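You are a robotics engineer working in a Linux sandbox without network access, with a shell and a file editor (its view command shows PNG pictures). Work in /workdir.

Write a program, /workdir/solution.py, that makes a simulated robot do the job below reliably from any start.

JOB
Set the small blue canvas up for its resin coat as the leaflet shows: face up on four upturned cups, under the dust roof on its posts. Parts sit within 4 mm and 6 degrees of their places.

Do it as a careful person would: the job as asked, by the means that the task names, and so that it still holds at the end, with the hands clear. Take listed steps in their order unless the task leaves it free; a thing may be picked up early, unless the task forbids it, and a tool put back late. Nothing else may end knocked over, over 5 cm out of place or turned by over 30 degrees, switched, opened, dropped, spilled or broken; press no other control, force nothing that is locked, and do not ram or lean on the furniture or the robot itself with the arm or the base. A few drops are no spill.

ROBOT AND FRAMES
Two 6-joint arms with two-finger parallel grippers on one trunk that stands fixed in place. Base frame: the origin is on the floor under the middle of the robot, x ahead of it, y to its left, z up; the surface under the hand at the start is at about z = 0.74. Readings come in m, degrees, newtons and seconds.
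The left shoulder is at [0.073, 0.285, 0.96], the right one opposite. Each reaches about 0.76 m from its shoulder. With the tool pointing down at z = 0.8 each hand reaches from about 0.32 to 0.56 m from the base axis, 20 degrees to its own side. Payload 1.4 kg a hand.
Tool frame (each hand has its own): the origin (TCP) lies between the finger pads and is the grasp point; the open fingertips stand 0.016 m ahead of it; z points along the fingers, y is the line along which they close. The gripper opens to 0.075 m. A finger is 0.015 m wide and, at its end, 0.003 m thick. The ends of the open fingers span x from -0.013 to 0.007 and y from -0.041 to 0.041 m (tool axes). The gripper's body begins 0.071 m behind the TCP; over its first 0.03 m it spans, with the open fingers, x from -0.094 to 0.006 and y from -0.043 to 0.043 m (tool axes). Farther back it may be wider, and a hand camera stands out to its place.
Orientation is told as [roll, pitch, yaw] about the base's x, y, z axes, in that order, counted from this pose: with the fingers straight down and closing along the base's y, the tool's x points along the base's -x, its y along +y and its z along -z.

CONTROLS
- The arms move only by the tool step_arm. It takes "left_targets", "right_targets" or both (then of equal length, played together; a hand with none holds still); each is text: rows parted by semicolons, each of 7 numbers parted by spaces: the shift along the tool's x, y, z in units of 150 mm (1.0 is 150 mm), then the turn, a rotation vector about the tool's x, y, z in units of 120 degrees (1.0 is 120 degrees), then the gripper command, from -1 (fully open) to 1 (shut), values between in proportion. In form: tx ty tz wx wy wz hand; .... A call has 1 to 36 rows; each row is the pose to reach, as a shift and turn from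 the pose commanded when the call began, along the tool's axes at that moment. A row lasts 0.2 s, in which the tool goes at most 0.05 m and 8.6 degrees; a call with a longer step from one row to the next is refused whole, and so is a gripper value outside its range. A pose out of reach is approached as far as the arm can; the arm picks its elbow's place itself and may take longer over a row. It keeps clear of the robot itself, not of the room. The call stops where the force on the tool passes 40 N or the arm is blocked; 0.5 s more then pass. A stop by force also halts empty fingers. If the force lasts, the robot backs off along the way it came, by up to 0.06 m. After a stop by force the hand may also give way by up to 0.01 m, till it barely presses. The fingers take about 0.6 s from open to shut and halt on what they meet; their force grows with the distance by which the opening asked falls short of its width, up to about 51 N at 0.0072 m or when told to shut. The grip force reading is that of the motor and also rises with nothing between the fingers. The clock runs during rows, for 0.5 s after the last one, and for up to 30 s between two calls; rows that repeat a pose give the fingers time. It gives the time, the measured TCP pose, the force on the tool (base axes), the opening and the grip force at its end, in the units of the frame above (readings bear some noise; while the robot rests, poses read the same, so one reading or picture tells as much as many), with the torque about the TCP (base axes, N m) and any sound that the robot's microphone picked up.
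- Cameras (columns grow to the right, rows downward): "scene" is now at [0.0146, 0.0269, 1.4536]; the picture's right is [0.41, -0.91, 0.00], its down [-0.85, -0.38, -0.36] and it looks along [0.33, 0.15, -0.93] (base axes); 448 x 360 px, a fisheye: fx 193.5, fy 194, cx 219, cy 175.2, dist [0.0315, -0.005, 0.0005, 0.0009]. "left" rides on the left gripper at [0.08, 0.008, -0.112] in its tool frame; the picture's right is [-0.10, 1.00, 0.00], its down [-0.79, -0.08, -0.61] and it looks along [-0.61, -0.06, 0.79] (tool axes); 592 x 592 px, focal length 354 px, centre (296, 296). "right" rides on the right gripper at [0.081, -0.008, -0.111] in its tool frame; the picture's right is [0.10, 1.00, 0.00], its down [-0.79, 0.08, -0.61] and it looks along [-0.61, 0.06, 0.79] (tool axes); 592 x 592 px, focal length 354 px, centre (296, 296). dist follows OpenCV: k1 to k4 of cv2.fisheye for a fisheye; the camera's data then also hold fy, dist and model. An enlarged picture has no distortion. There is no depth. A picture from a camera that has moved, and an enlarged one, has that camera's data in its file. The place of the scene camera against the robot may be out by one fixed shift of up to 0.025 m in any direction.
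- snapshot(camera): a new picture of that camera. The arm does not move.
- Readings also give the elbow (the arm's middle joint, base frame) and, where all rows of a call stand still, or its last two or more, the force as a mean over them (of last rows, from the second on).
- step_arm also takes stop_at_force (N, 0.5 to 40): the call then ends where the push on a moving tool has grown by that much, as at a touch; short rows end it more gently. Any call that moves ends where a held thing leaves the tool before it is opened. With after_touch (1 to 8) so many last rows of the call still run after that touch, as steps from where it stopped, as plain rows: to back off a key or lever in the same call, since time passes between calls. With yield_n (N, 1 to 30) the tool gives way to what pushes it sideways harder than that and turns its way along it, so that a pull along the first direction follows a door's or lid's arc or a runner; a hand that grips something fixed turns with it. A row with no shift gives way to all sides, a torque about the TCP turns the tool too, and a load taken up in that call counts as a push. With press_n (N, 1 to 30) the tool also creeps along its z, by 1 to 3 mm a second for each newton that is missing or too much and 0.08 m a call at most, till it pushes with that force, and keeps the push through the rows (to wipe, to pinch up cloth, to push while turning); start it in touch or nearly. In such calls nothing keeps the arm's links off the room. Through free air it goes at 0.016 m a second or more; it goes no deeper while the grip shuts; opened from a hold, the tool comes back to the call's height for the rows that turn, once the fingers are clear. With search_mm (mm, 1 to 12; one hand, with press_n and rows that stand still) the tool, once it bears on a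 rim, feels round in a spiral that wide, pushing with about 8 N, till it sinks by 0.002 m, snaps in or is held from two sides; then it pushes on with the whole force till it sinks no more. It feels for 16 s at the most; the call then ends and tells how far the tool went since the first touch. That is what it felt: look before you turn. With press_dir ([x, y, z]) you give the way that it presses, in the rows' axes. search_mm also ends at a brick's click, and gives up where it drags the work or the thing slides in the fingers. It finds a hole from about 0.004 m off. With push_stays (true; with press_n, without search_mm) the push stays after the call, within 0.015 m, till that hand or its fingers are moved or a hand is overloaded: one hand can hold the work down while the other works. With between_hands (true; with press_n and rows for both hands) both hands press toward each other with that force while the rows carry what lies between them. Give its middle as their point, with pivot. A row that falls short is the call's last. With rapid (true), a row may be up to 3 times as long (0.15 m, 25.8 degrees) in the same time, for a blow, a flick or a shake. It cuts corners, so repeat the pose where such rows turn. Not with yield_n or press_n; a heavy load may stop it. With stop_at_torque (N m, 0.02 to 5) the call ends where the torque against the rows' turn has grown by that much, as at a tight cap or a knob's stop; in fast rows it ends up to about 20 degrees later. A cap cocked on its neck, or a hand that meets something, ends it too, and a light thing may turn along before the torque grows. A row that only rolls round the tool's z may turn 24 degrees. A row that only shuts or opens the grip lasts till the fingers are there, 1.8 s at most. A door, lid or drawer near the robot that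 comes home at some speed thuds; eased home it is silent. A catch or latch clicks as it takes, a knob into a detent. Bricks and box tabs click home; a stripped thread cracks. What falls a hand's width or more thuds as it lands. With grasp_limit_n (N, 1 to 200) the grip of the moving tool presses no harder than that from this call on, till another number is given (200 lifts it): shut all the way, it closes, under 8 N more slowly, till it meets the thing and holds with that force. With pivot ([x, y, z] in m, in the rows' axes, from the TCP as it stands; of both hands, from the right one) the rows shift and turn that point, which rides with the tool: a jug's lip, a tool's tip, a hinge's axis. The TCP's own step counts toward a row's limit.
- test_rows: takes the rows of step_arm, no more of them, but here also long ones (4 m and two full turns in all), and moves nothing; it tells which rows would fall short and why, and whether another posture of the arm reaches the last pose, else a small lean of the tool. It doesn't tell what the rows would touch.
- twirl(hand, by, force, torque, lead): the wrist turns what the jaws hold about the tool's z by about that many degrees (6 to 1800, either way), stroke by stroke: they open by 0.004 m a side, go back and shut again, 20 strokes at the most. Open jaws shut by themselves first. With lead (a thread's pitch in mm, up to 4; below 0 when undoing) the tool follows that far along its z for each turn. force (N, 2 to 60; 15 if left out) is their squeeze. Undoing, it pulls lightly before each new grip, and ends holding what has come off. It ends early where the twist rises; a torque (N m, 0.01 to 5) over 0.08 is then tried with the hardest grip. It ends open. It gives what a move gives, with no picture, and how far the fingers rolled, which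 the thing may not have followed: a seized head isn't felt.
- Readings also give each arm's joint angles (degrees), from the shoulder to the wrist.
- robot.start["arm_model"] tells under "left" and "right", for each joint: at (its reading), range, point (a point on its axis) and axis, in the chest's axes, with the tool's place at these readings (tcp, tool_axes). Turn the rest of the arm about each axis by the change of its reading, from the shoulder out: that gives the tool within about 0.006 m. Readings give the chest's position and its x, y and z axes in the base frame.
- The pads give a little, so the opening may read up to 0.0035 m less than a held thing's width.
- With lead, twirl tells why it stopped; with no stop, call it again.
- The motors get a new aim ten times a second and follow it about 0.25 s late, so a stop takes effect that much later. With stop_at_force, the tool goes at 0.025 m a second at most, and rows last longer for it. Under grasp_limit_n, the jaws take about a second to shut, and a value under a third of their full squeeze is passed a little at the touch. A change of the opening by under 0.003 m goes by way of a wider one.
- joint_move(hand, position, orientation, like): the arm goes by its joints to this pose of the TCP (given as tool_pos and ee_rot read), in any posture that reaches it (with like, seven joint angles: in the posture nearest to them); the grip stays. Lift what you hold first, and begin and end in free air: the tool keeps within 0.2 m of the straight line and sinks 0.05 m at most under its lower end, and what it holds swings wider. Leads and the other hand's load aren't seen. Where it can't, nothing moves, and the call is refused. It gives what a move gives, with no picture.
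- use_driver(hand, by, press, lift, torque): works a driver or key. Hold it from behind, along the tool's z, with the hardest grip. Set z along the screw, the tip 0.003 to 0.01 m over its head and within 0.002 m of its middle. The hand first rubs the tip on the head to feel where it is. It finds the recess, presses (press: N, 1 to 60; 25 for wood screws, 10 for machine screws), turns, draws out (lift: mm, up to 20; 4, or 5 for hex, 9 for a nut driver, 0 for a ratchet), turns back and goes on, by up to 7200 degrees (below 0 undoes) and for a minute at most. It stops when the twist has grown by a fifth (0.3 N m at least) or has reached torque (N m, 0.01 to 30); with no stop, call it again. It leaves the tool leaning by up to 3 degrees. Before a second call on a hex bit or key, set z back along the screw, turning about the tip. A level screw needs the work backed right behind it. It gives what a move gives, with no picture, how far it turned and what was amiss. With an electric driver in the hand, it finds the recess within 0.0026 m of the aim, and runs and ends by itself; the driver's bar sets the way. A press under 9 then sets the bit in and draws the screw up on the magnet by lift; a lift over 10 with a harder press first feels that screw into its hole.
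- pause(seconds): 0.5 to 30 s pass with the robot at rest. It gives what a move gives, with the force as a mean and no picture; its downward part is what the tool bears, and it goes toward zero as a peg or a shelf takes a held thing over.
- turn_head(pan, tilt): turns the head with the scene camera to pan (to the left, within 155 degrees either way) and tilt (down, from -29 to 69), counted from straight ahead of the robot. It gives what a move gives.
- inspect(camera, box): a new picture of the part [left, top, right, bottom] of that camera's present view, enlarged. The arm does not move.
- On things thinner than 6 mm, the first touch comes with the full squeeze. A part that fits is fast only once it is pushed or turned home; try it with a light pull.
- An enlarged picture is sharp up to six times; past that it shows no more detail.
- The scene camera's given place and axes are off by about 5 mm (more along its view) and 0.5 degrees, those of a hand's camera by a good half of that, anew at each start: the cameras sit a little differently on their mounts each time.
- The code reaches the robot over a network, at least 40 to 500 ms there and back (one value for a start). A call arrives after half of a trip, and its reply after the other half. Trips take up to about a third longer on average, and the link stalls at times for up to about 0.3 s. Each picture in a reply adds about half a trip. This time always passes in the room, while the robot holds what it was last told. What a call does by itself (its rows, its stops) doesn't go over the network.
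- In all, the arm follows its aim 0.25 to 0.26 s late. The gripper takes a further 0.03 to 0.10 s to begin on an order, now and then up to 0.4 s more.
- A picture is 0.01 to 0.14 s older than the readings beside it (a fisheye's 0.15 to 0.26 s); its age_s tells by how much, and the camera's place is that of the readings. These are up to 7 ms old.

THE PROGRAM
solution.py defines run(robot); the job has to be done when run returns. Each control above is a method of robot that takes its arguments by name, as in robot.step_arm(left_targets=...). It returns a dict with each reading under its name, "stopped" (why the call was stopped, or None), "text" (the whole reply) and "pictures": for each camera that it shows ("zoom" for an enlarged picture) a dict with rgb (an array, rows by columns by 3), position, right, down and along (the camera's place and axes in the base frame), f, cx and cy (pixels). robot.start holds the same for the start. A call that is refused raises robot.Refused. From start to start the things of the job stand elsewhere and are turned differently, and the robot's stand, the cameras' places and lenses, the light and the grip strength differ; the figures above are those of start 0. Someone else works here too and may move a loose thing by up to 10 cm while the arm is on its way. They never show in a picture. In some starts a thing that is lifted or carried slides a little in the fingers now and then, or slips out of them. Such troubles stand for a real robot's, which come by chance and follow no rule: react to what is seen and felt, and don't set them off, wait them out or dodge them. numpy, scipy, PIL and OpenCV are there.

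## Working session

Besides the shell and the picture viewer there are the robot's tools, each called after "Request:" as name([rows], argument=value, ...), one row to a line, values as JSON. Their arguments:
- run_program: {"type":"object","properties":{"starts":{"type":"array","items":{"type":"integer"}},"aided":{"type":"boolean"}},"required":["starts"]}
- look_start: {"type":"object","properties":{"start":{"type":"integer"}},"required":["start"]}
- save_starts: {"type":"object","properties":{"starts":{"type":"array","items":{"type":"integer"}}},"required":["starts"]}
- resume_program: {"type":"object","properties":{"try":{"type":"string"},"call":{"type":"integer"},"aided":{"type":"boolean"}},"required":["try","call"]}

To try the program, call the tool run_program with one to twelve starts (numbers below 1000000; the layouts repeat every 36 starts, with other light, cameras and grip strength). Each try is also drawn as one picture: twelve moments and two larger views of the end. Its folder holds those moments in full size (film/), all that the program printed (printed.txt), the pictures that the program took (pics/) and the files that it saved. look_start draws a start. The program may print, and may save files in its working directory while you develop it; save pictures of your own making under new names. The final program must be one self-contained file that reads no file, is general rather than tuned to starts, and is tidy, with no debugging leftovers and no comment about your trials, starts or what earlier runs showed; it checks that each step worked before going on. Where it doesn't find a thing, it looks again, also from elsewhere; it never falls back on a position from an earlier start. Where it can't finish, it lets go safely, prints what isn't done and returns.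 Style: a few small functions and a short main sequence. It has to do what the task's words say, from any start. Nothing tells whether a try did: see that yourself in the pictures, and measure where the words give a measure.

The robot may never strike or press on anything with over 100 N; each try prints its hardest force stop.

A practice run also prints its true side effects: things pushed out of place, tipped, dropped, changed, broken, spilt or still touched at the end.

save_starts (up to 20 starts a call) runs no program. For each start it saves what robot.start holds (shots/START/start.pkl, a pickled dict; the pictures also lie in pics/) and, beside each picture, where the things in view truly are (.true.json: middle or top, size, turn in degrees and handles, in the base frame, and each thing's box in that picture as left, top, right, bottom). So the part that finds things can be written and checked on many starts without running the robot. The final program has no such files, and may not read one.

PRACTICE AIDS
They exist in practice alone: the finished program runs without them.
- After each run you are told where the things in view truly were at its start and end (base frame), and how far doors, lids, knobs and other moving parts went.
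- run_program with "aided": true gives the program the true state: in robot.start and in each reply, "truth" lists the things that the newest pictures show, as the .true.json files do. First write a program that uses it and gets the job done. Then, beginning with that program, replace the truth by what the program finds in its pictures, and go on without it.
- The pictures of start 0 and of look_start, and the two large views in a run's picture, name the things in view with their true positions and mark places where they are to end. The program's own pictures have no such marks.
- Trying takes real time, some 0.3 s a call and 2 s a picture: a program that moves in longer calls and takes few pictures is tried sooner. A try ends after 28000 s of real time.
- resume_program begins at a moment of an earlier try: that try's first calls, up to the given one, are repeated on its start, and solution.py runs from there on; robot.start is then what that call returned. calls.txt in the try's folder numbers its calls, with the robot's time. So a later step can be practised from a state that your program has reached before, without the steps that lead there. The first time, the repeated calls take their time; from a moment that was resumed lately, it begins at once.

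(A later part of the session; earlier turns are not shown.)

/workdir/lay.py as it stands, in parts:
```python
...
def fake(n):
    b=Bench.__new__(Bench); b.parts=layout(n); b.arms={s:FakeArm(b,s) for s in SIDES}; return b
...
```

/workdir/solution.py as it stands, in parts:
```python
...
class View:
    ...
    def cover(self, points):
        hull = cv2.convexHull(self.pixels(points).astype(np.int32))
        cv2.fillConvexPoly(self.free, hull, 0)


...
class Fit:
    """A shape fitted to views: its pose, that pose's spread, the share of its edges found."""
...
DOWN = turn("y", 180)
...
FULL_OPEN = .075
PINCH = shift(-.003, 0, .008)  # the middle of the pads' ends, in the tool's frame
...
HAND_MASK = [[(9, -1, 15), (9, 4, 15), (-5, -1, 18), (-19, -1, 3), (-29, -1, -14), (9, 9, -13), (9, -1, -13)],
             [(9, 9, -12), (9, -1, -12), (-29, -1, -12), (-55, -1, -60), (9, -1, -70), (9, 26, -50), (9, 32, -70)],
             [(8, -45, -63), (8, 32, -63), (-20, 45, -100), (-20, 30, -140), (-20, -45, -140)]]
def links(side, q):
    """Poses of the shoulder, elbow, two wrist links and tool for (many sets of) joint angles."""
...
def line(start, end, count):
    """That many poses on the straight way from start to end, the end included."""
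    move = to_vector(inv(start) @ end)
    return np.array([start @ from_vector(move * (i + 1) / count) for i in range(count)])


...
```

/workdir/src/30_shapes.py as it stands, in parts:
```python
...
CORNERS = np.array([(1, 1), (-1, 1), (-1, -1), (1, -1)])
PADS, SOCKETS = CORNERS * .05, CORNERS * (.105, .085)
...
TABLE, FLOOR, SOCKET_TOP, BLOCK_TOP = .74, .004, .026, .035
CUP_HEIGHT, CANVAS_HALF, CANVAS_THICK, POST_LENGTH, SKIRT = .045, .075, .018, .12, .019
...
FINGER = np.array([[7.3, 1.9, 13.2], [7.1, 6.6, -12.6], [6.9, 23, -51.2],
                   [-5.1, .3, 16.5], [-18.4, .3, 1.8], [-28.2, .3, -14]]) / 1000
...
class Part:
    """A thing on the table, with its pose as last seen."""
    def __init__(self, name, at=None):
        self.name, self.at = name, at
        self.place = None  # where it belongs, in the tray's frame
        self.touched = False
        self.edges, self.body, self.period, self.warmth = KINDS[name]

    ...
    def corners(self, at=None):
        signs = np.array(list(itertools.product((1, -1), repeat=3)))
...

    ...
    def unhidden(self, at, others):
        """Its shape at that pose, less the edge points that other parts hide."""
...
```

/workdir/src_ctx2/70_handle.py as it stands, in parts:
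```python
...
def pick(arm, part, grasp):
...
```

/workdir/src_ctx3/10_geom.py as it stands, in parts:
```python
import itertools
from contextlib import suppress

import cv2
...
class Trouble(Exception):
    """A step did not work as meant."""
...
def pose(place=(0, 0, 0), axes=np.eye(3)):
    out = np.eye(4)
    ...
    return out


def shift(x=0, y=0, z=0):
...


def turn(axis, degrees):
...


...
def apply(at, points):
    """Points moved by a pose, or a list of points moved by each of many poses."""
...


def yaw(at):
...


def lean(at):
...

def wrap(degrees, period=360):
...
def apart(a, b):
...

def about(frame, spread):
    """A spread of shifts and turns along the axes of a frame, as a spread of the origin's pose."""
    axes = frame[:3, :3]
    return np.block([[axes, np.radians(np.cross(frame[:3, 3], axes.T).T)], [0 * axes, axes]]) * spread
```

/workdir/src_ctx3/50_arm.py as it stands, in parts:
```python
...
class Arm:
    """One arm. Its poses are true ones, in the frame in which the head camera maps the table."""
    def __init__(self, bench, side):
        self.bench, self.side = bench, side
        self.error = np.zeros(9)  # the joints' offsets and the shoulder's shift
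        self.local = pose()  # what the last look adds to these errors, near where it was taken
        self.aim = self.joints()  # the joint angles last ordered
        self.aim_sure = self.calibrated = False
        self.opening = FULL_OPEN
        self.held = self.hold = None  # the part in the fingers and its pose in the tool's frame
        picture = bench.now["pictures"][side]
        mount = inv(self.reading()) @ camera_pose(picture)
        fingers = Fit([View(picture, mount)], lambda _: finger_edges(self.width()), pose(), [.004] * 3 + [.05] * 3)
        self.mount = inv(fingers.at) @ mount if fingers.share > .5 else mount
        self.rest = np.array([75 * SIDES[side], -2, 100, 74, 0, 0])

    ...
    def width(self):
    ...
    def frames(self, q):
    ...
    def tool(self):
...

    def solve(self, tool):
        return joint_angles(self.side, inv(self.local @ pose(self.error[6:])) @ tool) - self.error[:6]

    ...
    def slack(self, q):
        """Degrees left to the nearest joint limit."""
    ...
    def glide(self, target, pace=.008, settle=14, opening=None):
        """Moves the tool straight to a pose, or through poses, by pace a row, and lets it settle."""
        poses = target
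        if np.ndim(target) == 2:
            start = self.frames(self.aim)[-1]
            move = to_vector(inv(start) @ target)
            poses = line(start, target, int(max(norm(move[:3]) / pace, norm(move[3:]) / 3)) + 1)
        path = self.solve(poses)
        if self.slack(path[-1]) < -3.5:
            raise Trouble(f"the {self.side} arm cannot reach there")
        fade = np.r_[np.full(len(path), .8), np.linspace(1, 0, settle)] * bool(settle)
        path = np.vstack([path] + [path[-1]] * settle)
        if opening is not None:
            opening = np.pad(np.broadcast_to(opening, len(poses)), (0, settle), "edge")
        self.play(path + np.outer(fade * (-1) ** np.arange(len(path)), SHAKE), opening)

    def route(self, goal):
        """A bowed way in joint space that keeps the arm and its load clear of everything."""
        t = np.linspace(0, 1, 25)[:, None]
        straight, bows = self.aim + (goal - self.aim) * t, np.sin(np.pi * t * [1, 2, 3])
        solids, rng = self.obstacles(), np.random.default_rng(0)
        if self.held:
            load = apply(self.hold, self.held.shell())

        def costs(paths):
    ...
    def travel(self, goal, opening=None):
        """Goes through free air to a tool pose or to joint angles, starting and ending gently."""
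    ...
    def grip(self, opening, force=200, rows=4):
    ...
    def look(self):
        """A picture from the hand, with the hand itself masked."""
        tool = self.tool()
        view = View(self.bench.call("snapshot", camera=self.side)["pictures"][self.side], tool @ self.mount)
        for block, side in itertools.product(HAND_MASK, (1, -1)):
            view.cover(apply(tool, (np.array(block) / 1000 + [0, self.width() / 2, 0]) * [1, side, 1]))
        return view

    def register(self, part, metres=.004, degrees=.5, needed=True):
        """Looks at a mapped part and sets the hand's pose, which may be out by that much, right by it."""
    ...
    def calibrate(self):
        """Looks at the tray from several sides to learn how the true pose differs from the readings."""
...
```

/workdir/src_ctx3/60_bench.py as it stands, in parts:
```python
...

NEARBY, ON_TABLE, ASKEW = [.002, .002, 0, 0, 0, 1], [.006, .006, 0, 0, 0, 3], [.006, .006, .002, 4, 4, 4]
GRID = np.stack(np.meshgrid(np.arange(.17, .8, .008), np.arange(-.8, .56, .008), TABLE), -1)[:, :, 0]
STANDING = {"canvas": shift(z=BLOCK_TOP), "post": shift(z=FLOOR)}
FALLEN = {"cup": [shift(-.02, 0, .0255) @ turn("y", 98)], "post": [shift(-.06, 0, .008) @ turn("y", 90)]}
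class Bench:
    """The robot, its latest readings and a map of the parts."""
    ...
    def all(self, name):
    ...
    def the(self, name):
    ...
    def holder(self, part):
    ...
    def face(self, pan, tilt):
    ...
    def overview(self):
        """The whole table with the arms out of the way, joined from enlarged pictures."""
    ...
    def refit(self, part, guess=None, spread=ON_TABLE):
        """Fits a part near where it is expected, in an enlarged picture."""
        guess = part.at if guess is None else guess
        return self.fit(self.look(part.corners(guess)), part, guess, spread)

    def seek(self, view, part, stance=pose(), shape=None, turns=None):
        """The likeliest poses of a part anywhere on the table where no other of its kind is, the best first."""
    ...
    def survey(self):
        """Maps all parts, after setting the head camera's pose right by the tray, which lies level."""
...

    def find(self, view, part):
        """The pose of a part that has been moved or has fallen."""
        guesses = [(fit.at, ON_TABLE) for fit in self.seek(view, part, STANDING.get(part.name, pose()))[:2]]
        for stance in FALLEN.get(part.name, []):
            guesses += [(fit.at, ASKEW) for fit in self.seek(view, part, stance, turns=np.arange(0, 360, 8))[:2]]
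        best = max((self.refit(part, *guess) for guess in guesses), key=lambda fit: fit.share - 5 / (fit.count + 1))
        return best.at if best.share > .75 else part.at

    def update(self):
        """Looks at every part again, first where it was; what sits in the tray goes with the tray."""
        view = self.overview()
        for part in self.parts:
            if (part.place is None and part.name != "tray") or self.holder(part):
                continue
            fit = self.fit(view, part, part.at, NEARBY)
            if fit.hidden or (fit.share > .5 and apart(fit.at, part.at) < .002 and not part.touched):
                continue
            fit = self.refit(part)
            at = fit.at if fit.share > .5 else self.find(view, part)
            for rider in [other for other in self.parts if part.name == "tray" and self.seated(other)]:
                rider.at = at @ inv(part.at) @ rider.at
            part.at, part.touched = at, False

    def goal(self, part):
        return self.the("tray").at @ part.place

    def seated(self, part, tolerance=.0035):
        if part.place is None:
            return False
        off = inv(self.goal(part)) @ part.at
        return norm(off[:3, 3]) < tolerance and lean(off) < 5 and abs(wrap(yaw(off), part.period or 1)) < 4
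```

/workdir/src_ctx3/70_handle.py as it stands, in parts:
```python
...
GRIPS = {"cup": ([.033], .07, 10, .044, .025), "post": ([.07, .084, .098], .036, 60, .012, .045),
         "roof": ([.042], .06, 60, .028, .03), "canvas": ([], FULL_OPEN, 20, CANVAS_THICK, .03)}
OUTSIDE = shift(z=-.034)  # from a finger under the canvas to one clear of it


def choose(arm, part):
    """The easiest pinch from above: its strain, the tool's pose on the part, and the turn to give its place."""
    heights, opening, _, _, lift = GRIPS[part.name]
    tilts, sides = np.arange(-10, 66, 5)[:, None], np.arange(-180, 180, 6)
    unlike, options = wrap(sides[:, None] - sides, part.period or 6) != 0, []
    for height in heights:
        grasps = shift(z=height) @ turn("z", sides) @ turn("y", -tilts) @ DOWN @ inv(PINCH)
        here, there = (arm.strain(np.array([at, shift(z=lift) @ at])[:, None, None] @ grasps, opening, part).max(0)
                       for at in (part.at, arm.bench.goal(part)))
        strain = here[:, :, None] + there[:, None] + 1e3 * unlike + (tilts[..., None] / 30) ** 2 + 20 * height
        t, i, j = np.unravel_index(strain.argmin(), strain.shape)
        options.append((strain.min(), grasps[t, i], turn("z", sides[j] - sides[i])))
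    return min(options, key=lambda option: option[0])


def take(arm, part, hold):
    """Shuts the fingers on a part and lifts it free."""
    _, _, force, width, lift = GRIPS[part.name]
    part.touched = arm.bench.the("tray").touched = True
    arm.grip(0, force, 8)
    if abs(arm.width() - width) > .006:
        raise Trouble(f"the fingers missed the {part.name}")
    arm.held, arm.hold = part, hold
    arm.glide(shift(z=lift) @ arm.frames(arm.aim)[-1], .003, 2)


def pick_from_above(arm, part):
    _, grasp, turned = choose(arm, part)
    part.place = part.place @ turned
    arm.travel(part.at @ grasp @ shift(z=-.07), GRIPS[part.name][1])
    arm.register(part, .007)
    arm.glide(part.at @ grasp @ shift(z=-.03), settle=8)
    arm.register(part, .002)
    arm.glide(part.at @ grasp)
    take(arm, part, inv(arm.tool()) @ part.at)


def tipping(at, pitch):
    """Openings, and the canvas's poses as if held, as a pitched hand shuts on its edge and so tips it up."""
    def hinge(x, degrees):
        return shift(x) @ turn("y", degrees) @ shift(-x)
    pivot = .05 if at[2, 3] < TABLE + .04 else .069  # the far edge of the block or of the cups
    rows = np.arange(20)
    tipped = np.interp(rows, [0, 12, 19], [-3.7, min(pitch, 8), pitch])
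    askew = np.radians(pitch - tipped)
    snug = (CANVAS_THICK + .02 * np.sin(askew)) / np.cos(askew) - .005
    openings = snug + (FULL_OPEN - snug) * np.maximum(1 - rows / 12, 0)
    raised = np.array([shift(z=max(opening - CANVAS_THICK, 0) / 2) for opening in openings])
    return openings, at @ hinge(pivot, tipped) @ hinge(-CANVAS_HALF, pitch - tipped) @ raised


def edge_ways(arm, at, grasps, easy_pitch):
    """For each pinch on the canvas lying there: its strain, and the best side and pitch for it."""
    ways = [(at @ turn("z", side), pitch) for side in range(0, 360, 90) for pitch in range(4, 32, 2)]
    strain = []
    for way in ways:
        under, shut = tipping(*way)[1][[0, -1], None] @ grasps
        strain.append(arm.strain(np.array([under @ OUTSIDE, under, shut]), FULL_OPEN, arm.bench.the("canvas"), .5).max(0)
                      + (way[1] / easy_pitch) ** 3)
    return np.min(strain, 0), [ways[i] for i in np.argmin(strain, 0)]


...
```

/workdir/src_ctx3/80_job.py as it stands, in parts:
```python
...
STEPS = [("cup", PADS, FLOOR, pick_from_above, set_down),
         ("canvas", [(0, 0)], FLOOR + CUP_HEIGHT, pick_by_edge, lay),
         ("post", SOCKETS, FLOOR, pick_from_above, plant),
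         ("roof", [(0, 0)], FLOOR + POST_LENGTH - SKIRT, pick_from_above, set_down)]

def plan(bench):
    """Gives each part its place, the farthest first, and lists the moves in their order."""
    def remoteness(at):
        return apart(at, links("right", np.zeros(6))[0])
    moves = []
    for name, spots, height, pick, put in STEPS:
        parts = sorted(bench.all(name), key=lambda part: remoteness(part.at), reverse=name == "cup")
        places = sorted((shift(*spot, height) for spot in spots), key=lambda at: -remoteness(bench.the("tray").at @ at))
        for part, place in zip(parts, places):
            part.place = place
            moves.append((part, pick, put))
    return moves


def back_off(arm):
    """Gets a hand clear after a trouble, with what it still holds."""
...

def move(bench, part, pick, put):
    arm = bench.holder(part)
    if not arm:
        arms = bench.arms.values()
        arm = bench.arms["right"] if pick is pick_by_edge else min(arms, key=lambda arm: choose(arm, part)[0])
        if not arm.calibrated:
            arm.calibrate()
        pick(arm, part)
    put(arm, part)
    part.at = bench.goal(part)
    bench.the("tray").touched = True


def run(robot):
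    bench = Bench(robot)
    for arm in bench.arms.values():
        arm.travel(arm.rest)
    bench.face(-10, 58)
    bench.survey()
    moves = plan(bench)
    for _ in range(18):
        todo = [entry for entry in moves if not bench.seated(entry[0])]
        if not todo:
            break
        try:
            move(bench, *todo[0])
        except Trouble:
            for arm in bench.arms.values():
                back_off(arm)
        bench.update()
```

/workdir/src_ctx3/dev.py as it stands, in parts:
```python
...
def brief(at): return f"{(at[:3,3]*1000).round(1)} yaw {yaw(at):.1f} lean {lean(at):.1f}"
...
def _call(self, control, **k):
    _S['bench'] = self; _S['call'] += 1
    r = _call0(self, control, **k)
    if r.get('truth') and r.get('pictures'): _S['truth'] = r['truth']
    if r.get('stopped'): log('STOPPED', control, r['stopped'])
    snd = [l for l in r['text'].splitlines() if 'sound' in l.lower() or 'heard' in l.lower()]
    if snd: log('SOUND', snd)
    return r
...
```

```bash
cd /workdir; python3 - <<'E'
import re
def sub(f,a,b,cnt=1):
    s=open(f).read(); assert a in s,(f,a); open(f,'w').write(s.replace(a,b) if cnt==0 else s.replace(a,b,cnt))
sub('src/10_geom.py','from contextlib import suppress\n','')
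sub('src/10_geom.py','\n\n\n\ndef about','\n\n\ndef about')
f='src/50_arm.py'
sub(f,'''        self.held = self.hold = None  # the part in the fingers and its pose in the tool's frame
''','''        self.held = None  # the part in the fingers
        self.taken = self.hold = None  # its pose in the tool's frame, as picked up and as last seen
''')
sub(f,'''    def solve(self, tool):''','''    def aimed(self):
        return self.frames(self.aim)[-1]

    def lead(self):
        """The shift by which the aim is ahead of the tool."""
        return shift(*(self.aimed() - self.tool())[:3, 3])

    def solve(self, tool):''')
sub(f,'start = self.frames(self.aim)[-1]','start = self.aimed()')
sub(f,'''    def route(self, goal):''','''    def step(self, way, pace=.003, settle=16):
        self.glide(shift(*way) @ self.aimed(), pace, settle)

    def route(self, goal):''')
sub(f,'''        for block, side in itertools.product(HAND_MASK, (1, -1)):
            view.cover(apply(tool, (np.array(block) / 1000 + [0, self.width() / 2, 0]) * [1, side, 1]))
''','''        for block in HAND_MASK:
            halves = [(np.array(block) / 1000 + [0, self.width() / 2, 0]) * [1, side, 1] for side in (1, -1)]
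            for points in halves if self.width() > .02 else [np.vstack(halves)]:
                view.cover(apply(tool, points))
''')
f='src/30_shapes.py'
sub(f,'''        self.touched = False
''','''        self.touched = self.lost = False
        self.tries = 0
''')
f='src/60_bench.py'
s=open(f).read(); i=s.index('    def find(self')
s=s[:i]+'''    def find(self, view, part):
        """The pose of a part near where it was, or else wherever it has been moved or has fallen."""
        for spread in (ON_TABLE, ROUGHLY):
            fit = self.refit(part, spread=spread)
            if fit.share > (.72 if part.name == "canvas" else .5):
                return fit.at
        guesses = [(fit.at, ON_TABLE) for fit in self.seek(view, part, STANDING.get(part.name, pose()))[:2]]
        for stance in FALLEN.get(part.name, []):
            guesses += [(fit.at, ASKEW) for fit in self.seek(view, part, stance, turns=np.arange(0, 360, 8))[:2]]
        best = max((self.refit(part, *guess) for guess in guesses), key=lambda fit: fit.share - 5 / (fit.count + 1))
        return best.at if best.share > .75 else None

    def update(self):
        """Looks at every part again; what sits in the tray goes with the tray."""
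        view = self.overview()
        for part in self.parts:
            if (part.place is None and part.name != "tray") or self.holder(part):
                continue
            fit = self.fit(view, part, part.at, NEARBY)
            if fit.hidden or (fit.share > .5 and apart(fit.at, part.at) < .002 and not part.touched):
                continue
            at = self.find(view, part)
            part.touched = part.lost = at is None
            if not part.lost:
                for rider in [other for other in self.parts if part.name == "tray" and self.seated(other, .03)]:
                    rider.at = at @ inv(part.at) @ rider.at
                part.at = at

    def goal(self, part):
        return self.the("tray").at @ part.place

    def seated(self, part, tolerance):
        """Whether a part lies level at its place, to so many metres and as many degrees as millimetres."""
        if part.place is None or part.lost or self.holder(part):
            return False
        off = inv(self.goal(part)) @ part.at
        return lean(off) < 5 and max(norm(off[:3, 3]), abs(wrap(yaw(off), part.period or 1)) / 1000) < tolerance
'''
s=s.replace('''NEARBY, ON_TABLE, ASKEW = [.002, .002, 0, 0, 0, 1], [.006, .006, 0, 0, 0, 3], [.006, .006, .002, 4, 4, 4]
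''','''NEARBY, ON_TABLE, ROUGHLY = np.outer([1, 3, 8], [.002, .002, 0, 0, 0, 1])
ASKEW = [.006, .006, .002, 4, 4, 4]
''')
s=s.replace('''        return self.fit(self.look(part.corners(guess)), part, guess, spread)''','''        room = np.vstack([part.corners(shift(*corner * spread[0]) @ guess) for corner in CORNERS])
        return self.fit(self.look(room), part, guess, spread)''')
open(f,'w').write(s)

f='src/70_handle.py'
s=open(f).read()
s=s.replace('''    arm.held, arm.hold = part, hold
    arm.glide(shift(z=lift) @ arm.frames(arm.aim)[-1], .003, 2)''','''    arm.held, arm.taken, arm.hold = part, hold, hold
    arm.step((0, 0, lift), settle=2)''')
s=s.replace('''def pick_from_above(arm, part):
    _, grasp, turned = choose(arm, part)
''','''def pick_from_above(bench, part):
    arm, grasp, turned = easiest(bench, top_pinch, part)
''').replace('def choose(arm, part):','''def easiest(bench, way, part):
    """The arm that does something with the least strain, calibrated, and how it does it."""
    strain, arm, *how = min(((strain, arm, *how) for arm in bench.arms.values() for strain, *how in [way(arm, part)]),
                            key=lambda option: option[0])
    if not arm.calibrated:
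        arm.calibrate()
        return easiest(bench, way, part)
    log('   easiest', arm.side, round(strain, 1))
    if strain > 60:
        raise Trouble(f"no arm gets at the {part.name}")
    return arm, *how


def top_pinch(arm, part):''')
s=s.replace('''    take(arm, part, inv(arm.tool()) @ part.at)
''','''    take(arm, part, inv(arm.tool()) @ part.at)
''')
s=s.replace('''    pivot = .05 if at[2, 3] < TABLE + .04 else .069  # the far edge of the block or of the cups''','''    pivot = .05 if at[2, 3] < TABLE + .04 else CANVAS_HALF  # the block's far edge, or its own on the cups''')
i=s.index('def edge_ways')
s=s[:i]+'''def edge_ways(arm, at, grasps, short=0):
    """For each pinch on the canvas lying there, or that far short of it: its strain, the best side and pitch."""
    ways = [(at @ turn("z", side) @ shift(-short), pitch) for side in range(0, 360, 90) for pitch in range(6, 30, 2)]
    strain, canvas = [], arm.bench.the("canvas")
    for way in ways:
        under, shut = tipping(*way)[1][[0, -1], None] @ grasps
        tools = np.array([under @ OUTSIDE, under, shut])
        strain.append(arm.strain(tools, FULL_OPEN, canvas, .5).max(0) + (way[1] / 13) ** 3)
    return np.min(strain, 0), [ways[i] for i in np.argmin(strain, 0)]


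def edge_pinch(arm, canvas):
    """The easiest pinch on the canvas's edge: its strain, the tool's pose on the canvas, the side and pitch."""
    slants, rolls = np.array(list(itertools.product(range(-40, 41, 5), (90, -90)))).T
    grasps = (shift(.012 - CANVAS_HALF, 0, CANVAS_THICK / 2) @ turn("z", slants) @ turn("y", 90)
              @ turn("z", rolls) @ inv(PINCH))
    here, ways = edge_ways(arm, canvas.at, grasps)
    strain = here + edge_ways(arm, arm.bench.goal(canvas), grasps, SHORT)[0] + (slants / 25) ** 2
    return strain.min(), grasps[strain.argmin()], ways[strain.argmin()]


def pick_by_edge(bench, canvas):
    """Slips a finger under the canvas and pinches its edge, with the hand as flat as the arm allows."""
    arm, grasp, way = easiest(bench, edge_pinch, canvas)
    openings, poses = tipping(*way)
    tools = poses @ grasp
    log('   way', round(yaw(way[0])), way[1], 'slant', round(np.degrees(np.arctan2(grasp[1, 2], grasp[0, 2]))))
    arm.travel(shift(z=.025) @ tools[0] @ OUTSIDE, FULL_OPEN)
    fit = bench.refit(canvas)
    if not fit.hidden and (fit.share < .5 or apart(fit.at, canvas.at) > .003):
        raise Trouble("the canvas is not where it was")
    arm.glide(tools[0] @ OUTSIDE, settle=12)
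    lead = arm.lead()
    arm.glide(lead @ tools[0], .005, 10)
    canvas.touched = True
    arm.glide(lead @ tools, settle=4, opening=openings)
    take(arm, canvas, inv(grasp))


# ---------------------------------------------------------------- putting in place

SLIDE = [.002, .001, .003, 1, 2.5, 1]  # how a held part may lie off, in the tool's axes


def feel(arm):
    """Looks how the held part lies in the fingers and over the tray, from the hand and from the head."""
    part, bench, tray = arm.held, arm.bench, arm.bench.the("tray")
    view, doubt = arm.register(tray, needed=False)
    guess = arm.tool() @ arm.taken
    if part.name != "canvas":
        near = Fit([view], part.unhidden(guess, bench.parts), guess, about(inv(arm.taken) @ PINCH, SLIDE))
        if near.share < .4:
            raise Trouble(f"the {part.name} is not to be seen in the fingers")
        part.at = guess = near.at
    view = bench.look(np.vstack([part.corners(guess), apply(bench.goal(part), np.c_[CORNERS * .03, [0] * 4])]))
    seen = bench.fit(view, tray, tray.at, NEARBY)
    if seen.share > .45:
        view.at = tray.at @ inv(seen.at) @ view.at
    elif not seen.hidden:
        raise Trouble("the tray is not where it was")
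    if part.period:
        fit = bench.fit(view, part, guess, [.005, .005, 0, .7, .7, 4])
    else:
        fit = Fit([view], part.unhidden(guess, bench.parts), guess,
                  np.c_[near.spread, about(inv(guess) @ tray.at, 1) @ doubt])
    part.at = fit.at if fit.share > .45 else guess
    arm.hold = inv(arm.tool()) @ part.at


def align(arm, target, tolerance):
    """Brings the held part to the target by sight; returns what is left of its offset."""
    arm.travel(shift(z=.025) @ target @ inv(arm.hold))
    feel(arm)
    arm.glide(target @ inv(arm.hold), .005, 16)
    for attempt in range(6):
        feel(arm)
        miss = (arm.held.at - target)[:3, 3]
        log('   miss', miss * 1000)
        if attempt == 5 or (norm(miss[:2]) < tolerance and abs(miss[2]) < .004):
            return miss
        arm.step(-.8 * miss)


def withdraw(arm, way):
    """Shifts the tool that way, as far as the arm reaches."""
    poses = line(arm.aimed(), shift(*way) @ arm.aimed(), 10)
    poses = poses[np.minimum.accumulate(arm.slack(arm.solve(poses))) > -3]
    if len(poses):
        arm.glide(poses, settle=2)


def release(arm, opening):
    arm.held = None
    arm.grip(opening)
    withdraw(arm, -.05 * arm.tool()[:3, 2])


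def set_down(arm, part):
    above = np.array([0, 0, .012 + SKIRT * (part.name == "roof")])
    miss = align(arm, shift(*above) @ arm.bench.goal(part), .002)
    arm.step(-above - .7 * miss, .002, 8)
    log('sunk to', brief(part.at))
    release(arm, GRIPS[part.name][1])


def plant(arm, post):
    """Lowers a post into its socket; where it meets the rim, looks how far off it is and tries anew."""
    goal = arm.bench.goal(post)
    mouth = shift(z=SOCKET_TOP - FLOOR) @ goal
    miss = .6 * align(arm, shift(z=.007) @ mouth, .0012)
    for _ in range(4):
        arm.step(-miss - [0, 0, .003], settle=0)
        arm.step((0, 0, -.012), .001, 8)
        view = arm.register(arm.bench.the("tray"), .002, needed=False)[0]
        post.at = arm.tool() @ arm.hold
        miss = (post.at - mouth)[:3, 3]
        log('   foot', miss * 1000)
        if miss[2] < -.0045:
            break
        guess = shift(z=-miss[2]) @ post.at
        fit = Fit([view], post.unhidden(shift(z=.001) @ guess, arm.bench.parts), guess, [.002, .002, 0, 1, 1, 0])
        miss = (fit.at - mouth)[:3, 3] * (fit.share > .5)
        log('   rim', miss * 1000)
        arm.step((0, 0, .015), settle=0)
    else:
        raise Trouble("a post does not enter its socket")
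    arm.step((0, 0, goal[2, 3] - post.at[2, 3]), .002, 8)
    log('sunk to', brief(post.at))
    release(arm, GRIPS["post"][1])


def lay(arm, canvas):
    """Rests the canvas's far edge on the cups, a little short of its place, and lets the near edge down."""
    way = edge_ways(arm, arm.bench.goal(canvas), inv(arm.hold)[None], SHORT)[1][0]
    log('   lay', round(yaw(way[0])), way[1])
    openings, poses = tipping(*way)
    miss = align(arm, shift(z=.012) @ poses[-1], .003)
    tools, lead = poses[::-1] @ inv(arm.hold), arm.lead()
    arm.glide(lead @ tools[0], .002, 6)
    arm.held = None
    arm.glide(line(lead, pose(), len(tools)) @ tools, settle=10, opening=openings[::-1])
    arm.bench.refit(canvas, way[0], ROUGHLY)
    arm.glide(arm.lead() @ tools[-1], settle=6)
    arm.glide(arm.aimed() @ OUTSIDE, .004, 4)


def edge_push(arm, canvas):
    """The easiest push of both fingertips on the edge that is farthest out: its strain, last pose and direction."""
    goal = arm.bench.goal(canvas)
    side = min(goal @ turn("z", np.arange(0, 360, 90)), key=lambda at: (inv(at) @ canvas.at)[0, 3])
    way = max(-apply(inv(side), canvas.corners())[:, 0].min() - CANVAS_HALF, 0) + .008
    finger = np.vstack([np.linspace(FINGER[i], FINGER[i + 1], 20) for i in (0, 3, 4)]) * [1, 0, 1]
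    tilts, rolls = np.array([(tilt, 0) for tilt in range(30, 75, 5)] + [(tilt, 180) for tilt in range(-30, 60, 5)]).T
    ends = side @ turn("y", -tilts) @ DOWN @ turn("z", rolls)
    x, _, z = np.moveaxis(apply(inv(side) @ ends, finger), -1, 0)
    z -= z.min(1, keepdims=True)
    front = np.where(z < .012, x, -1)
    tips = apply(inv(side) @ ends, finger)[..., 2].min(1)
    ends[:, :3, 3] = apply(side, np.c_[-CANVAS_HALF - front.max(1), 0 * tips, .006 - tips])
    overhang = np.maximum(np.where(rolls, 5, 45) - tilts, 0)
    strain = (arm.strain(np.array([ends, shift(*-way * side[:3, 0]) @ ends]), FULL_OPEN, canvas, .7).max(0)
              + (overhang / 20) ** 2)
    return strain.min(), ends[strain.argmin()], side[:3, 0], way


def nudge(bench, canvas):
    """Slides the canvas on the cups, watched from the head, until it is square and in place that way."""
    arm, end, along, way = easiest(bench, edge_push, canvas)
    start = shift(*-way * along) @ end
    log('   push', along, round(way * 1000), 'tool z', end[:3, 2], 'x', end[:3, 0])
    arm.travel(shift(z=.035) @ start, FULL_OPEN)
    arm.register(bench.the("tray"), needed=False)
    canvas.touched = bench.the("tray").touched = True
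    arm.glide(start, .005, 8)
    for _ in range(4):
        arm.step((way - .0015) * along, .0015, 10)
        fit = bench.refit(canvas, shift(*along * ((bench.goal(canvas) - canvas.at)[:3, 3] @ along)) @ canvas.at)
        way = (bench.goal(canvas) - fit.at)[:3, 3] @ along + .001
        log('   left', round(way * 1000 - 1, 1))
        if fit.share < .5 or way < .002:
            break
    canvas.at = fit.at
    arm.step(-.008 * along, settle=0)
    withdraw(arm, (0, 0, .03))
'''
s=s.replace('''OUTSIDE = shift(z=-.034)  # from a finger under the canvas to one clear of it
''','''OUTSIDE = shift(z=-.034)  # from a finger under the canvas to one clear of it
SHORT = .009  # laid this far short of its place, the canvas's far edge comes down on the cups' flat tops
''')
open(f,'w').write(s)

f='src/80_job.py'
s=open(f).read(); i=s.index('def move(')
s=s[:i]+'''def move(bench, part, pick, put):
    if part.lost:
        raise Trouble(f"a {part.name} is not to be found")
    if part.name == "canvas" and bench.seated(part, .045):
        return nudge(bench, part)
    if not bench.holder(part):
        pick(bench, part)
    put(bench.holder(part), part)
    part.at = bench.goal(part)
    bench.the("tray").touched = True


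def work(bench, moves):
    while True:
        todo = [entry for entry in moves if not bench.seated(entry[0], TOLERANCE[entry[0].name] + .0003 * entry[0].tries)]
        if not todo or todo[0][0].tries > 6:
            break
        todo[0][0].tries += 1
        try:
            move(bench, *todo[0])
        except Trouble:
            for arm in bench.arms.values():
                back_off(arm)
        bench.update()


def run(robot):
    bench = Bench(robot)
    for arm in bench.arms.values():
        arm.travel(arm.rest)
    bench.face(-10, 58)
    bench.survey()
    work(bench, plan(bench))
'''
s=s.replace('''

def plan(bench)''','''TOLERANCE = {"cup": .003, "canvas": .0015, "post": .004, "roof": .002}


def plan(bench)''')
open(f,'w').write(s)

f='src/dev.py'
s=open(f).read()
s=s.replace("    if r.get('stopped'): log(","""    if hasattr(self, 'arms') and self.parts:
        with open('states.pkl', 'ab') as f:
            pickle.dump((_S['call'], dict(head=self.head, fisheye={**self.fisheye, 'rgb': None},
                parts=[{k: v for k, v in vars(p).items() if k not in ('edges', 'body', 'period', 'warmth')} for p in self.parts],
                arms={s: {**{k: v for k, v in vars(a).items() if k != 'bench'}, 'held': self.parts.index(a.held) if a.held else None} for s, a in self.arms.items()})), f)
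    if r.get('stopped'): log(""")
s+='''def restore(robot):
    import base64
    st = pickle.loads(base64.b64decode(STATE)); b = Bench.__new__(Bench); b.robot = robot; b.now = robot.pause(seconds=.5); _S['call'] = CALL0 + 1
    b.head, b.fisheye, b.parts, b.arms = st['head'], {**st['fisheye'], 'rgb': np.zeros((360, 448, 3))}, [], {}
    for d in st['parts']:
        b.parts.append(Part(d['name'])); vars(b.parts[-1]).update(d)
    for s, d in st['arms'].items():
        a = b.arms[s] = Arm.__new__(Arm); vars(a).update(d); a.bench = b; a.held = None if d['held'] is None else b.parts[d['held']]
    _S['bench'] = b
    return b, [(p, pick, put) for name, _, _, pick, put in STEPS for p in sorted(b.all(name), key=lambda p: -apart(b.goal(p), links('right', np.zeros(6))[0]))]
'''
open(f,'w').write(s)
E
cat > mkresume.py <<'E'
"""mkresume.py RUN CALL [snippet]: solution.py that resumes after CALL with the state just before call CALL+1."""
import sys,pickle,base64,subprocess
run,call=sys.argv[1],int(sys.argv[2])
with open(f'runs/{run}/states.pkl','rb') as f:
    while True:
        try: n,st=pickle.load(f)
        except EOFError: break
        if n==call+1: break
body=open(sys.argv[3]).read() if len(sys.argv)>3 else 'def run(robot):\n    work(*restore(robot))\n'
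open('/tmp/res.py','w').write(f"STATE={base64.b64encode(pickle.dumps(st))!r}\nCALL0={call}\n"+body)
subprocess.run(['./build.sh','src/dev.py','/tmp/res.py'])
E
cat > b9.py <<'E'
from lay import *
log=lambda *a:None
def one(n):
    b=fake(n); tray=b.the('tray'); cv=b.the('canvas'); cv.place=shift(z=.049)
    b.parts=[p for p in b.parts if p.name!='cup']+[Part('cup',tray.at@shift(*c,FLOOR)) for c in PADS]
    out=f'{n:2d}'
    for d in ((.01,0),(-.01,0),(0,.01),(0,-.01)):
        cv.at=shift(*d)@b.goal(cv)
        c,arm,end,al,way=min(((r[0],a,*r[1:]) for a in b.arms.values() for r in [edge_push(a,cv)]),key=lambda r:r[0])
        out+=f' | {arm.side[0]} {c:3.1f} tilt {np.degrees(np.arcsin(end[:3,2]@al)):3.0f} cam {end[:3,0]@al>0:d} q3 {arm.solve(end)[2]:3.0f} s{arm.slack(arm.solve(end)):3.0f}'
    return out
for n in (0,1,4,6,8,16,17,21): print(one(n))
E
python3 b9.py; ./build.sh src/dev.py
```

```text
 0 | l 3.3 tilt -25 cam 1 q3  68 s 44 | r 0.6 tilt  50 cam 0 q3 125 s 38 | l 0.7 tilt  40 cam 0 q3 112 s 43 | r 0.7 tilt  40 cam 0 q3 109 s 43
 1 | r 3.6 tilt -30 cam 1 q3  73 s 49 | r 0.0 tilt  45 cam 0 q3 143 s 28 | r 1.8 tilt -10 cam 1 q3  65 s 25 | r 0.9 tilt   0 cam 1 q3  69 s 25
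 4 | l 2.2 tilt -20 cam 1 q3  72 s 44 | l 0.5 tilt  50 cam 0 q3 141 s 30 | l 0.9 tilt  15 cam 1 q3 109 s 14 | r 0.5 tilt  40 cam 0 q3 110 s 47
 6 | r 74.5 tilt -30 cam 1 q3  24 s -0 | r 0.3 tilt  45 cam 0 q3 113 s 49 | l 0.8 tilt  40 cam 0 q3  77 s 43 | r 0.8 tilt  40 cam 0 q3  79 s 42
 8 | r 3.2 tilt -25 cam 1 q3  70 s 46 | r 0.3 tilt  45 cam 0 q3 138 s 33 | l 0.6 tilt  45 cam 0 q3  78 s 41 | r 0.8 tilt  15 cam 1 q3  95 s 20
16 | r 2.6 tilt -25 cam 1 q3  77 s 53 | r 0.0 tilt  45 cam 0 q3 151 s 20 | r 0.6 tilt   0 cam 1 q3  74 s 27 | r 0.5 tilt   5 cam 1 q3  78 s 28
17 | l 1.2 tilt -15 cam 1 q3  79 s 42 | r 3.8 tilt   5 cam 1 q3  94 s  5 | l 0.8 tilt  20 cam 1 q3 119 s 19 | r 0.4 tilt  45 cam 0 q3 124 s 46
21 | l 1.5 tilt -15 cam 1 q3  75 s 39 | l 18.4 tilt   5 cam 1 q3 119 s -3 | l 0.7 tilt  40 cam 0 q3 127 s 44 | r 0.7 tilt  40 cam 0 q3 118 s 44
```

Request:
run_program(starts=[0,4,16,21], aided=true)

```text
start 0: the program ran to its end; ended at 454 s after 241 calls; force stops 0; side effects: none; picture: runs/028_start0/film.png
truly, at the start (base frame, m): drip tray middle [0.41, 0.006, 0.753], turned -89.0 degrees; riser cup middle [0.324, -0.191, 0.762], turned 137.0 degrees; riser cup middle [0.315, -0.303, 0.762], turned -92.0 degrees; riser cup middle [0.263, -0.378, 0.762], turned -162.0 degrees; riser cup middle [0.342, -0.423, 0.762], turned -107.0 degrees; small blue canvas middle [0.471, -0.265, 0.784], turned -90.0 degrees; roof post middle [0.41, -0.383, 0.804], turned -90.0 degrees; roof post middle [0.454, -0.383, 0.804], turned -90.0 degrees; roof post middle [0.498, -0.383, 0.804], turned -90.0 degrees; roof post middle [0.542, -0.383, 0.804], turned -90.0 degrees; dust roof middle [0.394, 0.288, 0.766], turned 80.0 degrees; yellow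 t-shirt middle [0.443, -0.631, 0.766], its own corners (two of the hem, then the upper outer ends) [[0.461, -0.639, 0.741], [0.427, -0.581, 0.741], [0.405, -0.544, 0.745], [0.509, -0.704, 0.741]], the middle of its top edge [0.442, -0.516, 0.741], 24% lying open; post holder middle [0.476, -0.383, 0.753], turned -90.0 degrees; canvas block middle [0.471, -0.265, 0.757], turned -90.0 degrees; coating leaflet middle [0.657, 0.048, 0.873], turned -85.0 degrees
truly, at the end (base frame, m): drip tray middle [0.414, 0.002, 0.753], turned -88.0 degrees; riser cup middle [0.465, -0.046, 0.766], turned 144.0 degrees; riser cup middle [0.363, 0.051, 0.766], turned -60.0 degrees; riser cup middle [0.365, -0.049, 0.766], turned -67.0 degrees; riser cup middle [0.462, 0.053, 0.766], turned -39.0 degrees; small blue canvas middle [0.413, 0.01, 0.798], turned -89.0 degrees; roof post middle [0.41, -0.383, 0.804], turned -90.0 degrees; roof post middle [0.454, -0.383, 0.804], turned -90.0 degrees; roof post middle [0.498, -0.383, 0.804], turned -90.0 degrees; roof post middle [0.542, -0.383, 0.804], turned -90.0 degrees; dust roof middle [0.394, 0.288, 0.766], turned 80.0 degrees; red tape gun middle [0.445, 0.539, 0.769], turned 10.0 degrees; yellow t-shirt middle [0.443, -0.631, 0.766], its own corners (two of the hem, then the upper outer ends) [[0.461, -0.639, 0.741], [0.427, -0.581, 0.741], [0.405, -0.544, 0.745], [0.509, -0.704, 0.741]], the middle of its top edge [0.442, -0.516, 0.741], 24% lying open; brown carton back bottom flap middle [0.322, 0.815, 0.751], turned to 0.0 degrees (shut 90.0, open 0.0); post holder middle [0.476, -0.383, 0.753], turned -90.0 degrees
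truly, parts that move: brown carton back bottom flap turns from 90 (shut) to 0 (open) degrees: 0 at the start, 0 to 0 on the way, 0 at the end; brown carton right bottom flap turns from 90 (shut) to 0 (open) degrees: -0 at the start, -0 to -0 on the way, -0 at the end; brown carton right wall turns from 90 (shut) to 0 (open) degrees: 2 at the start, 2 to 2 on the way, 2 at the end

start 4: the program ran to its end; ended at 445 s after 223 calls; force stops 0; side effects: none; picture: runs/028_start4/film.png
truly, at the start (base frame, m): drip tray middle [0.406, 0.05, 0.753], turned -93.0 degrees; riser cup middle [0.237, -0.159, 0.762], turned 74.0 degrees; riser cup middle [0.276, -0.261, 0.762], turned -90.0 degrees; riser cup middle [0.268, -0.337, 0.762], turned 74.0 degrees; riser cup middle [0.654, -0.334, 0.762], turned -93.0 degrees; small blue canvas middle [0.427, -0.193, 0.784], turned -94.0 degrees; roof post middle [0.343, -0.317, 0.804], turned -89.0 degrees; roof post middle [0.387, -0.316, 0.804], turned -89.0 degrees; roof post middle [0.431, -0.315, 0.804], turned -89.0 degrees; roof post middle [0.475, -0.314, 0.804], turned -89.0 degrees; dust roof middle [0.375, 0.324, 0.766], turned -13.0 degrees; post holder middle [0.409, -0.316, 0.753], turned -89.0 degrees; coating leaflet middle [0.64, 0.082, 0.873], turned -87.0 degrees; yellow t-shirt middle [0.393, -0.581, 0.766], its own corners (two of the hem, then the upper outer ends) [[0.411, -0.589, 0.741], [0.377, -0.531, 0.741], [0.355, -0.494, 0.745], [0.459, -0.654, 0.741]], the middle of its top edge [0.392, -0.466, 0.741], 24% lying open
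truly, at the end (base frame, m): drip tray middle [0.407, 0.049, 0.753], turned -93.0 degrees; riser cup middle [0.361, 0.102, 0.766], turned 131.0 degrees; riser cup middle [0.455, -0.002, 0.766], turned -91.0 degrees; riser cup middle [0.355, 0.003, 0.766], turned -156.0 degrees; riser cup middle [0.459, 0.096, 0.766], turned -58.0 degrees; small blue canvas middle [0.406, 0.056, 0.798], turned -93.0 degrees; roof post middle [0.343, -0.317, 0.804], turned -89.0 degrees; roof post middle [0.387, -0.316, 0.804], turned -89.0 degrees; roof post middle [0.431, -0.315, 0.804], turned -89.0 degrees; roof post middle [0.475, -0.314, 0.804], turned -89.0 degrees; dust roof middle [0.375, 0.324, 0.766], turned -13.0 degrees; yellow t-shirt middle [0.393, -0.581, 0.766], its own corners (two of the hem, then the upper outer ends) [[0.411, -0.589, 0.741], [0.377, -0.531, 0.741], [0.355, -0.494, 0.745], [0.459, -0.654, 0.741]], the middle of its top edge [0.392, -0.466, 0.741], 24% lying open; red tape gun middle [0.395, 0.589, 0.769], turned 10.0 degrees; brown carton back bottom flap middle [0.273, 0.865, 0.751], turned to 0.0 degrees (shut 90.0, open 0.0); post holder middle [0.409, -0.316, 0.753], turned -89.0 degrees
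truly, parts that move: brown carton back bottom flap turns from 90 (shut) to 0 (open) degrees: 0 at the start, 0 to 0 on the way, 0 at the end; brown carton right wall turns from 90 (shut) to 0 (open) degrees: 2 at the start, 2 to 2 on the way, 2 at the end

start 16: the program ran to its end; ended at 781 s after 406 calls; force stops 0; side effects: none; picture: runs/028_start16/film.png
truly, at the start (base frame, m): drip tray middle [0.492, -0.29, 0.753], turned -92.0 degrees; riser cup middle [0.329, -0.199, 0.762], turned 176.0 degrees; riser cup middle [0.363, -0.479, 0.762], turned 98.0 degrees; riser cup middle [0.36, -0.638, 0.762], turned -93.0 degrees; riser cup middle [0.332, -0.323, 0.762], turned 100.0 degrees; small blue canvas middle [0.526, -0.54, 0.784], turned -101.0 degrees; roof post middle [0.433, -0.681, 0.804], turned -86.0 degrees; roof post middle [0.476, -0.678, 0.804], turned -86.0 degrees; roof post middle [0.52, -0.675, 0.804], turned -86.0 degrees; roof post middle [0.564, -0.671, 0.804], turned -86.0 degrees; dust roof middle [0.464, -0.014, 0.766], turned 168.0 degrees; red tape gun middle [0.495, 0.239, 0.769], turned 10.0 degrees; canvas block middle [0.526, -0.54, 0.757], turned -101.0 degrees
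truly, at the end (base frame, m): drip tray middle [0.495, -0.298, 0.753], turned -88.0 degrees; riser cup middle [0.443, -0.249, 0.766], turned 174.0 degrees; riser cup middle [0.543, -0.245, 0.766], turned -40.0 degrees; riser cup middle [0.445, -0.349, 0.766], turned 101.0 degrees; small blue canvas middle [0.494, -0.297, 0.798], turned -88.0 degrees; roof post middle [0.577, -0.19, 0.804], turned -25.0 degrees; roof post middle [0.583, -0.4, 0.804], turned -53.0 degrees; roof post middle [0.407, -0.195, 0.804], turned 12.0 degrees; roof post middle [0.386, -0.403, 0.8], turned -45.0 degrees; dust roof middle [0.464, -0.014, 0.766], turned 168.0 degrees; brown carton back bottom flap middle [0.372, 0.515, 0.751], turned to 0.0 degrees (shut 90.0, open 0.0); brown carton front bottom flap middle [0.372, 0.665, 0.742], turned to 0.0 degrees (shut 90.0, open 0.0); brown carton left bottom flap middle [0.376, 0.7, 0.748], turned to 0.0 degrees (shut 90.0, open 0.0); brown carton back wall middle [0.461, 0.515, 0.751], turned to 178.0 degrees (shut 90.0, open 0.0)
truly, parts that move: brown carton back bottom flap turns from 90 (shut) to 0 (open) degrees: 0 at the start, 0 to 0 on the way, 0 at the end; brown carton front bottom flap turns from 90 (shut) to 0 (open) degrees: 0 at the start, 0 to 0 on the way, 0 at the end; brown carton left bottom flap turns from 90 (shut) to 0 (open) degrees: 0 at the start, 0 to 0 on the way, 0 at the end; brown carton back wall turns from 90 (shut) to 0 (open) degrees: 178 at the start, 178 to 178 on the way, 178 at the end; brown carton right bottom flap turns from 90 (shut) to 0 (open) degrees: -0 at the start, -0 to -0 on the way, -0 at the end; brown carton right wall turns from 90 (shut) to 0 (open) degrees: 2 at the start, 2 to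 2 on the way, 2 at the end

start 21: the program ran to its end; ended at 831 s after 388 calls; force stops 0; side effects: none; picture: runs/028_start21/film.png
truly, at the start (base frame, m): drip tray middle [0.364, 0.026, 0.753], turned -87.0 degrees; riser cup middle [0.311, -0.266, 0.762], turned -4.0 degrees; riser cup middle [0.227, -0.21, 0.762], turned -132.0 degrees; riser cup middle [0.232, -0.375, 0.762], turned -19.0 degrees; riser cup middle [0.358, -0.185, 0.762], turned -78.0 degrees; small blue canvas middle [0.522, -0.208, 0.784], turned -81.0 degrees; roof post middle [0.366, -0.341, 0.804], turned -92.0 degrees; roof post middle [0.41, -0.343, 0.804], turned -92.0 degrees; roof post middle [0.454, -0.344, 0.804], turned -92.0 degrees; roof post middle [0.498, -0.346, 0.804], turned -92.0 degrees; dust roof middle [0.344, 0.31, 0.766], turned 87.0 degrees; yellow t-shirt middle [0.393, -0.581, 0.766], its own corners (two of the hem, then the upper outer ends) [[0.411, -0.589, 0.741], [0.377, -0.531, 0.741], [0.355, -0.494, 0.745], [0.459, -0.654, 0.741]], the middle of its top edge [0.392, -0.466, 0.741], 24% lying open; post holder middle [0.432, -0.343, 0.753], turned -92.0 degrees; coating leaflet middle [0.6, 0.124, 0.873], turned -92.0 degrees; canvas block middle [0.522, -0.208, 0.757], turned -81.0 degrees
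truly, at the end (base frame, m): drip tray middle [0.364, 0.026, 0.753], turned -87.0 degrees; riser cup middle [0.317, -0.027, 0.766], turned -129.0 degrees; riser cup middle [0.312, 0.072, 0.766], turned 99.0 degrees; small blue canvas middle [0.365, 0.027, 0.798], turned -178.0 degrees; roof post middle [0.444, 0.135, 0.804], turned -33.0 degrees; roof post middle [0.275, 0.127, 0.804], turned -14.0 degrees; roof post middle [0.454, -0.076, 0.804], turned -37.0 degrees; roof post middle [0.284, -0.082, 0.804], turned -39.0 degrees; dust roof middle [0.366, 0.024, 0.87], turned 92.0 degrees; yellow t-shirt middle [0.393, -0.581, 0.766], its own corners (two of the hem, then the upper outer ends) [[0.411, -0.589, 0.741], [0.377, -0.531, 0.741], [0.355, -0.494, 0.745], [0.459, -0.654, 0.741]], the middle of its top edge [0.392, -0.466, 0.741], 24% lying open; red tape gun middle [0.395, 0.589, 0.769], turned 10.0 degrees; brown carton back bottom flap middle [0.273, 0.865, 0.751], turned to 0.0 degrees (shut 90.0, open 0.0); post holder middle [0.431, -0.35, 0.753], turned -92.0 degrees
truly, parts that move: brown carton back bottom flap turns from 90 (shut) to 0 (open) degrees: 0 at the start, 0 to 0 on the way, 0 at the end; brown carton right wall turns from 90 (shut) to 0 (open) degrees: 2 at the start, 2 to 2 on the way, 2 at the end; brown carton right bottom flap turns from 90 (shut) to 0 (open) degrees: -0 at the start, -0 to -0 on the way, -0 at the end
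```

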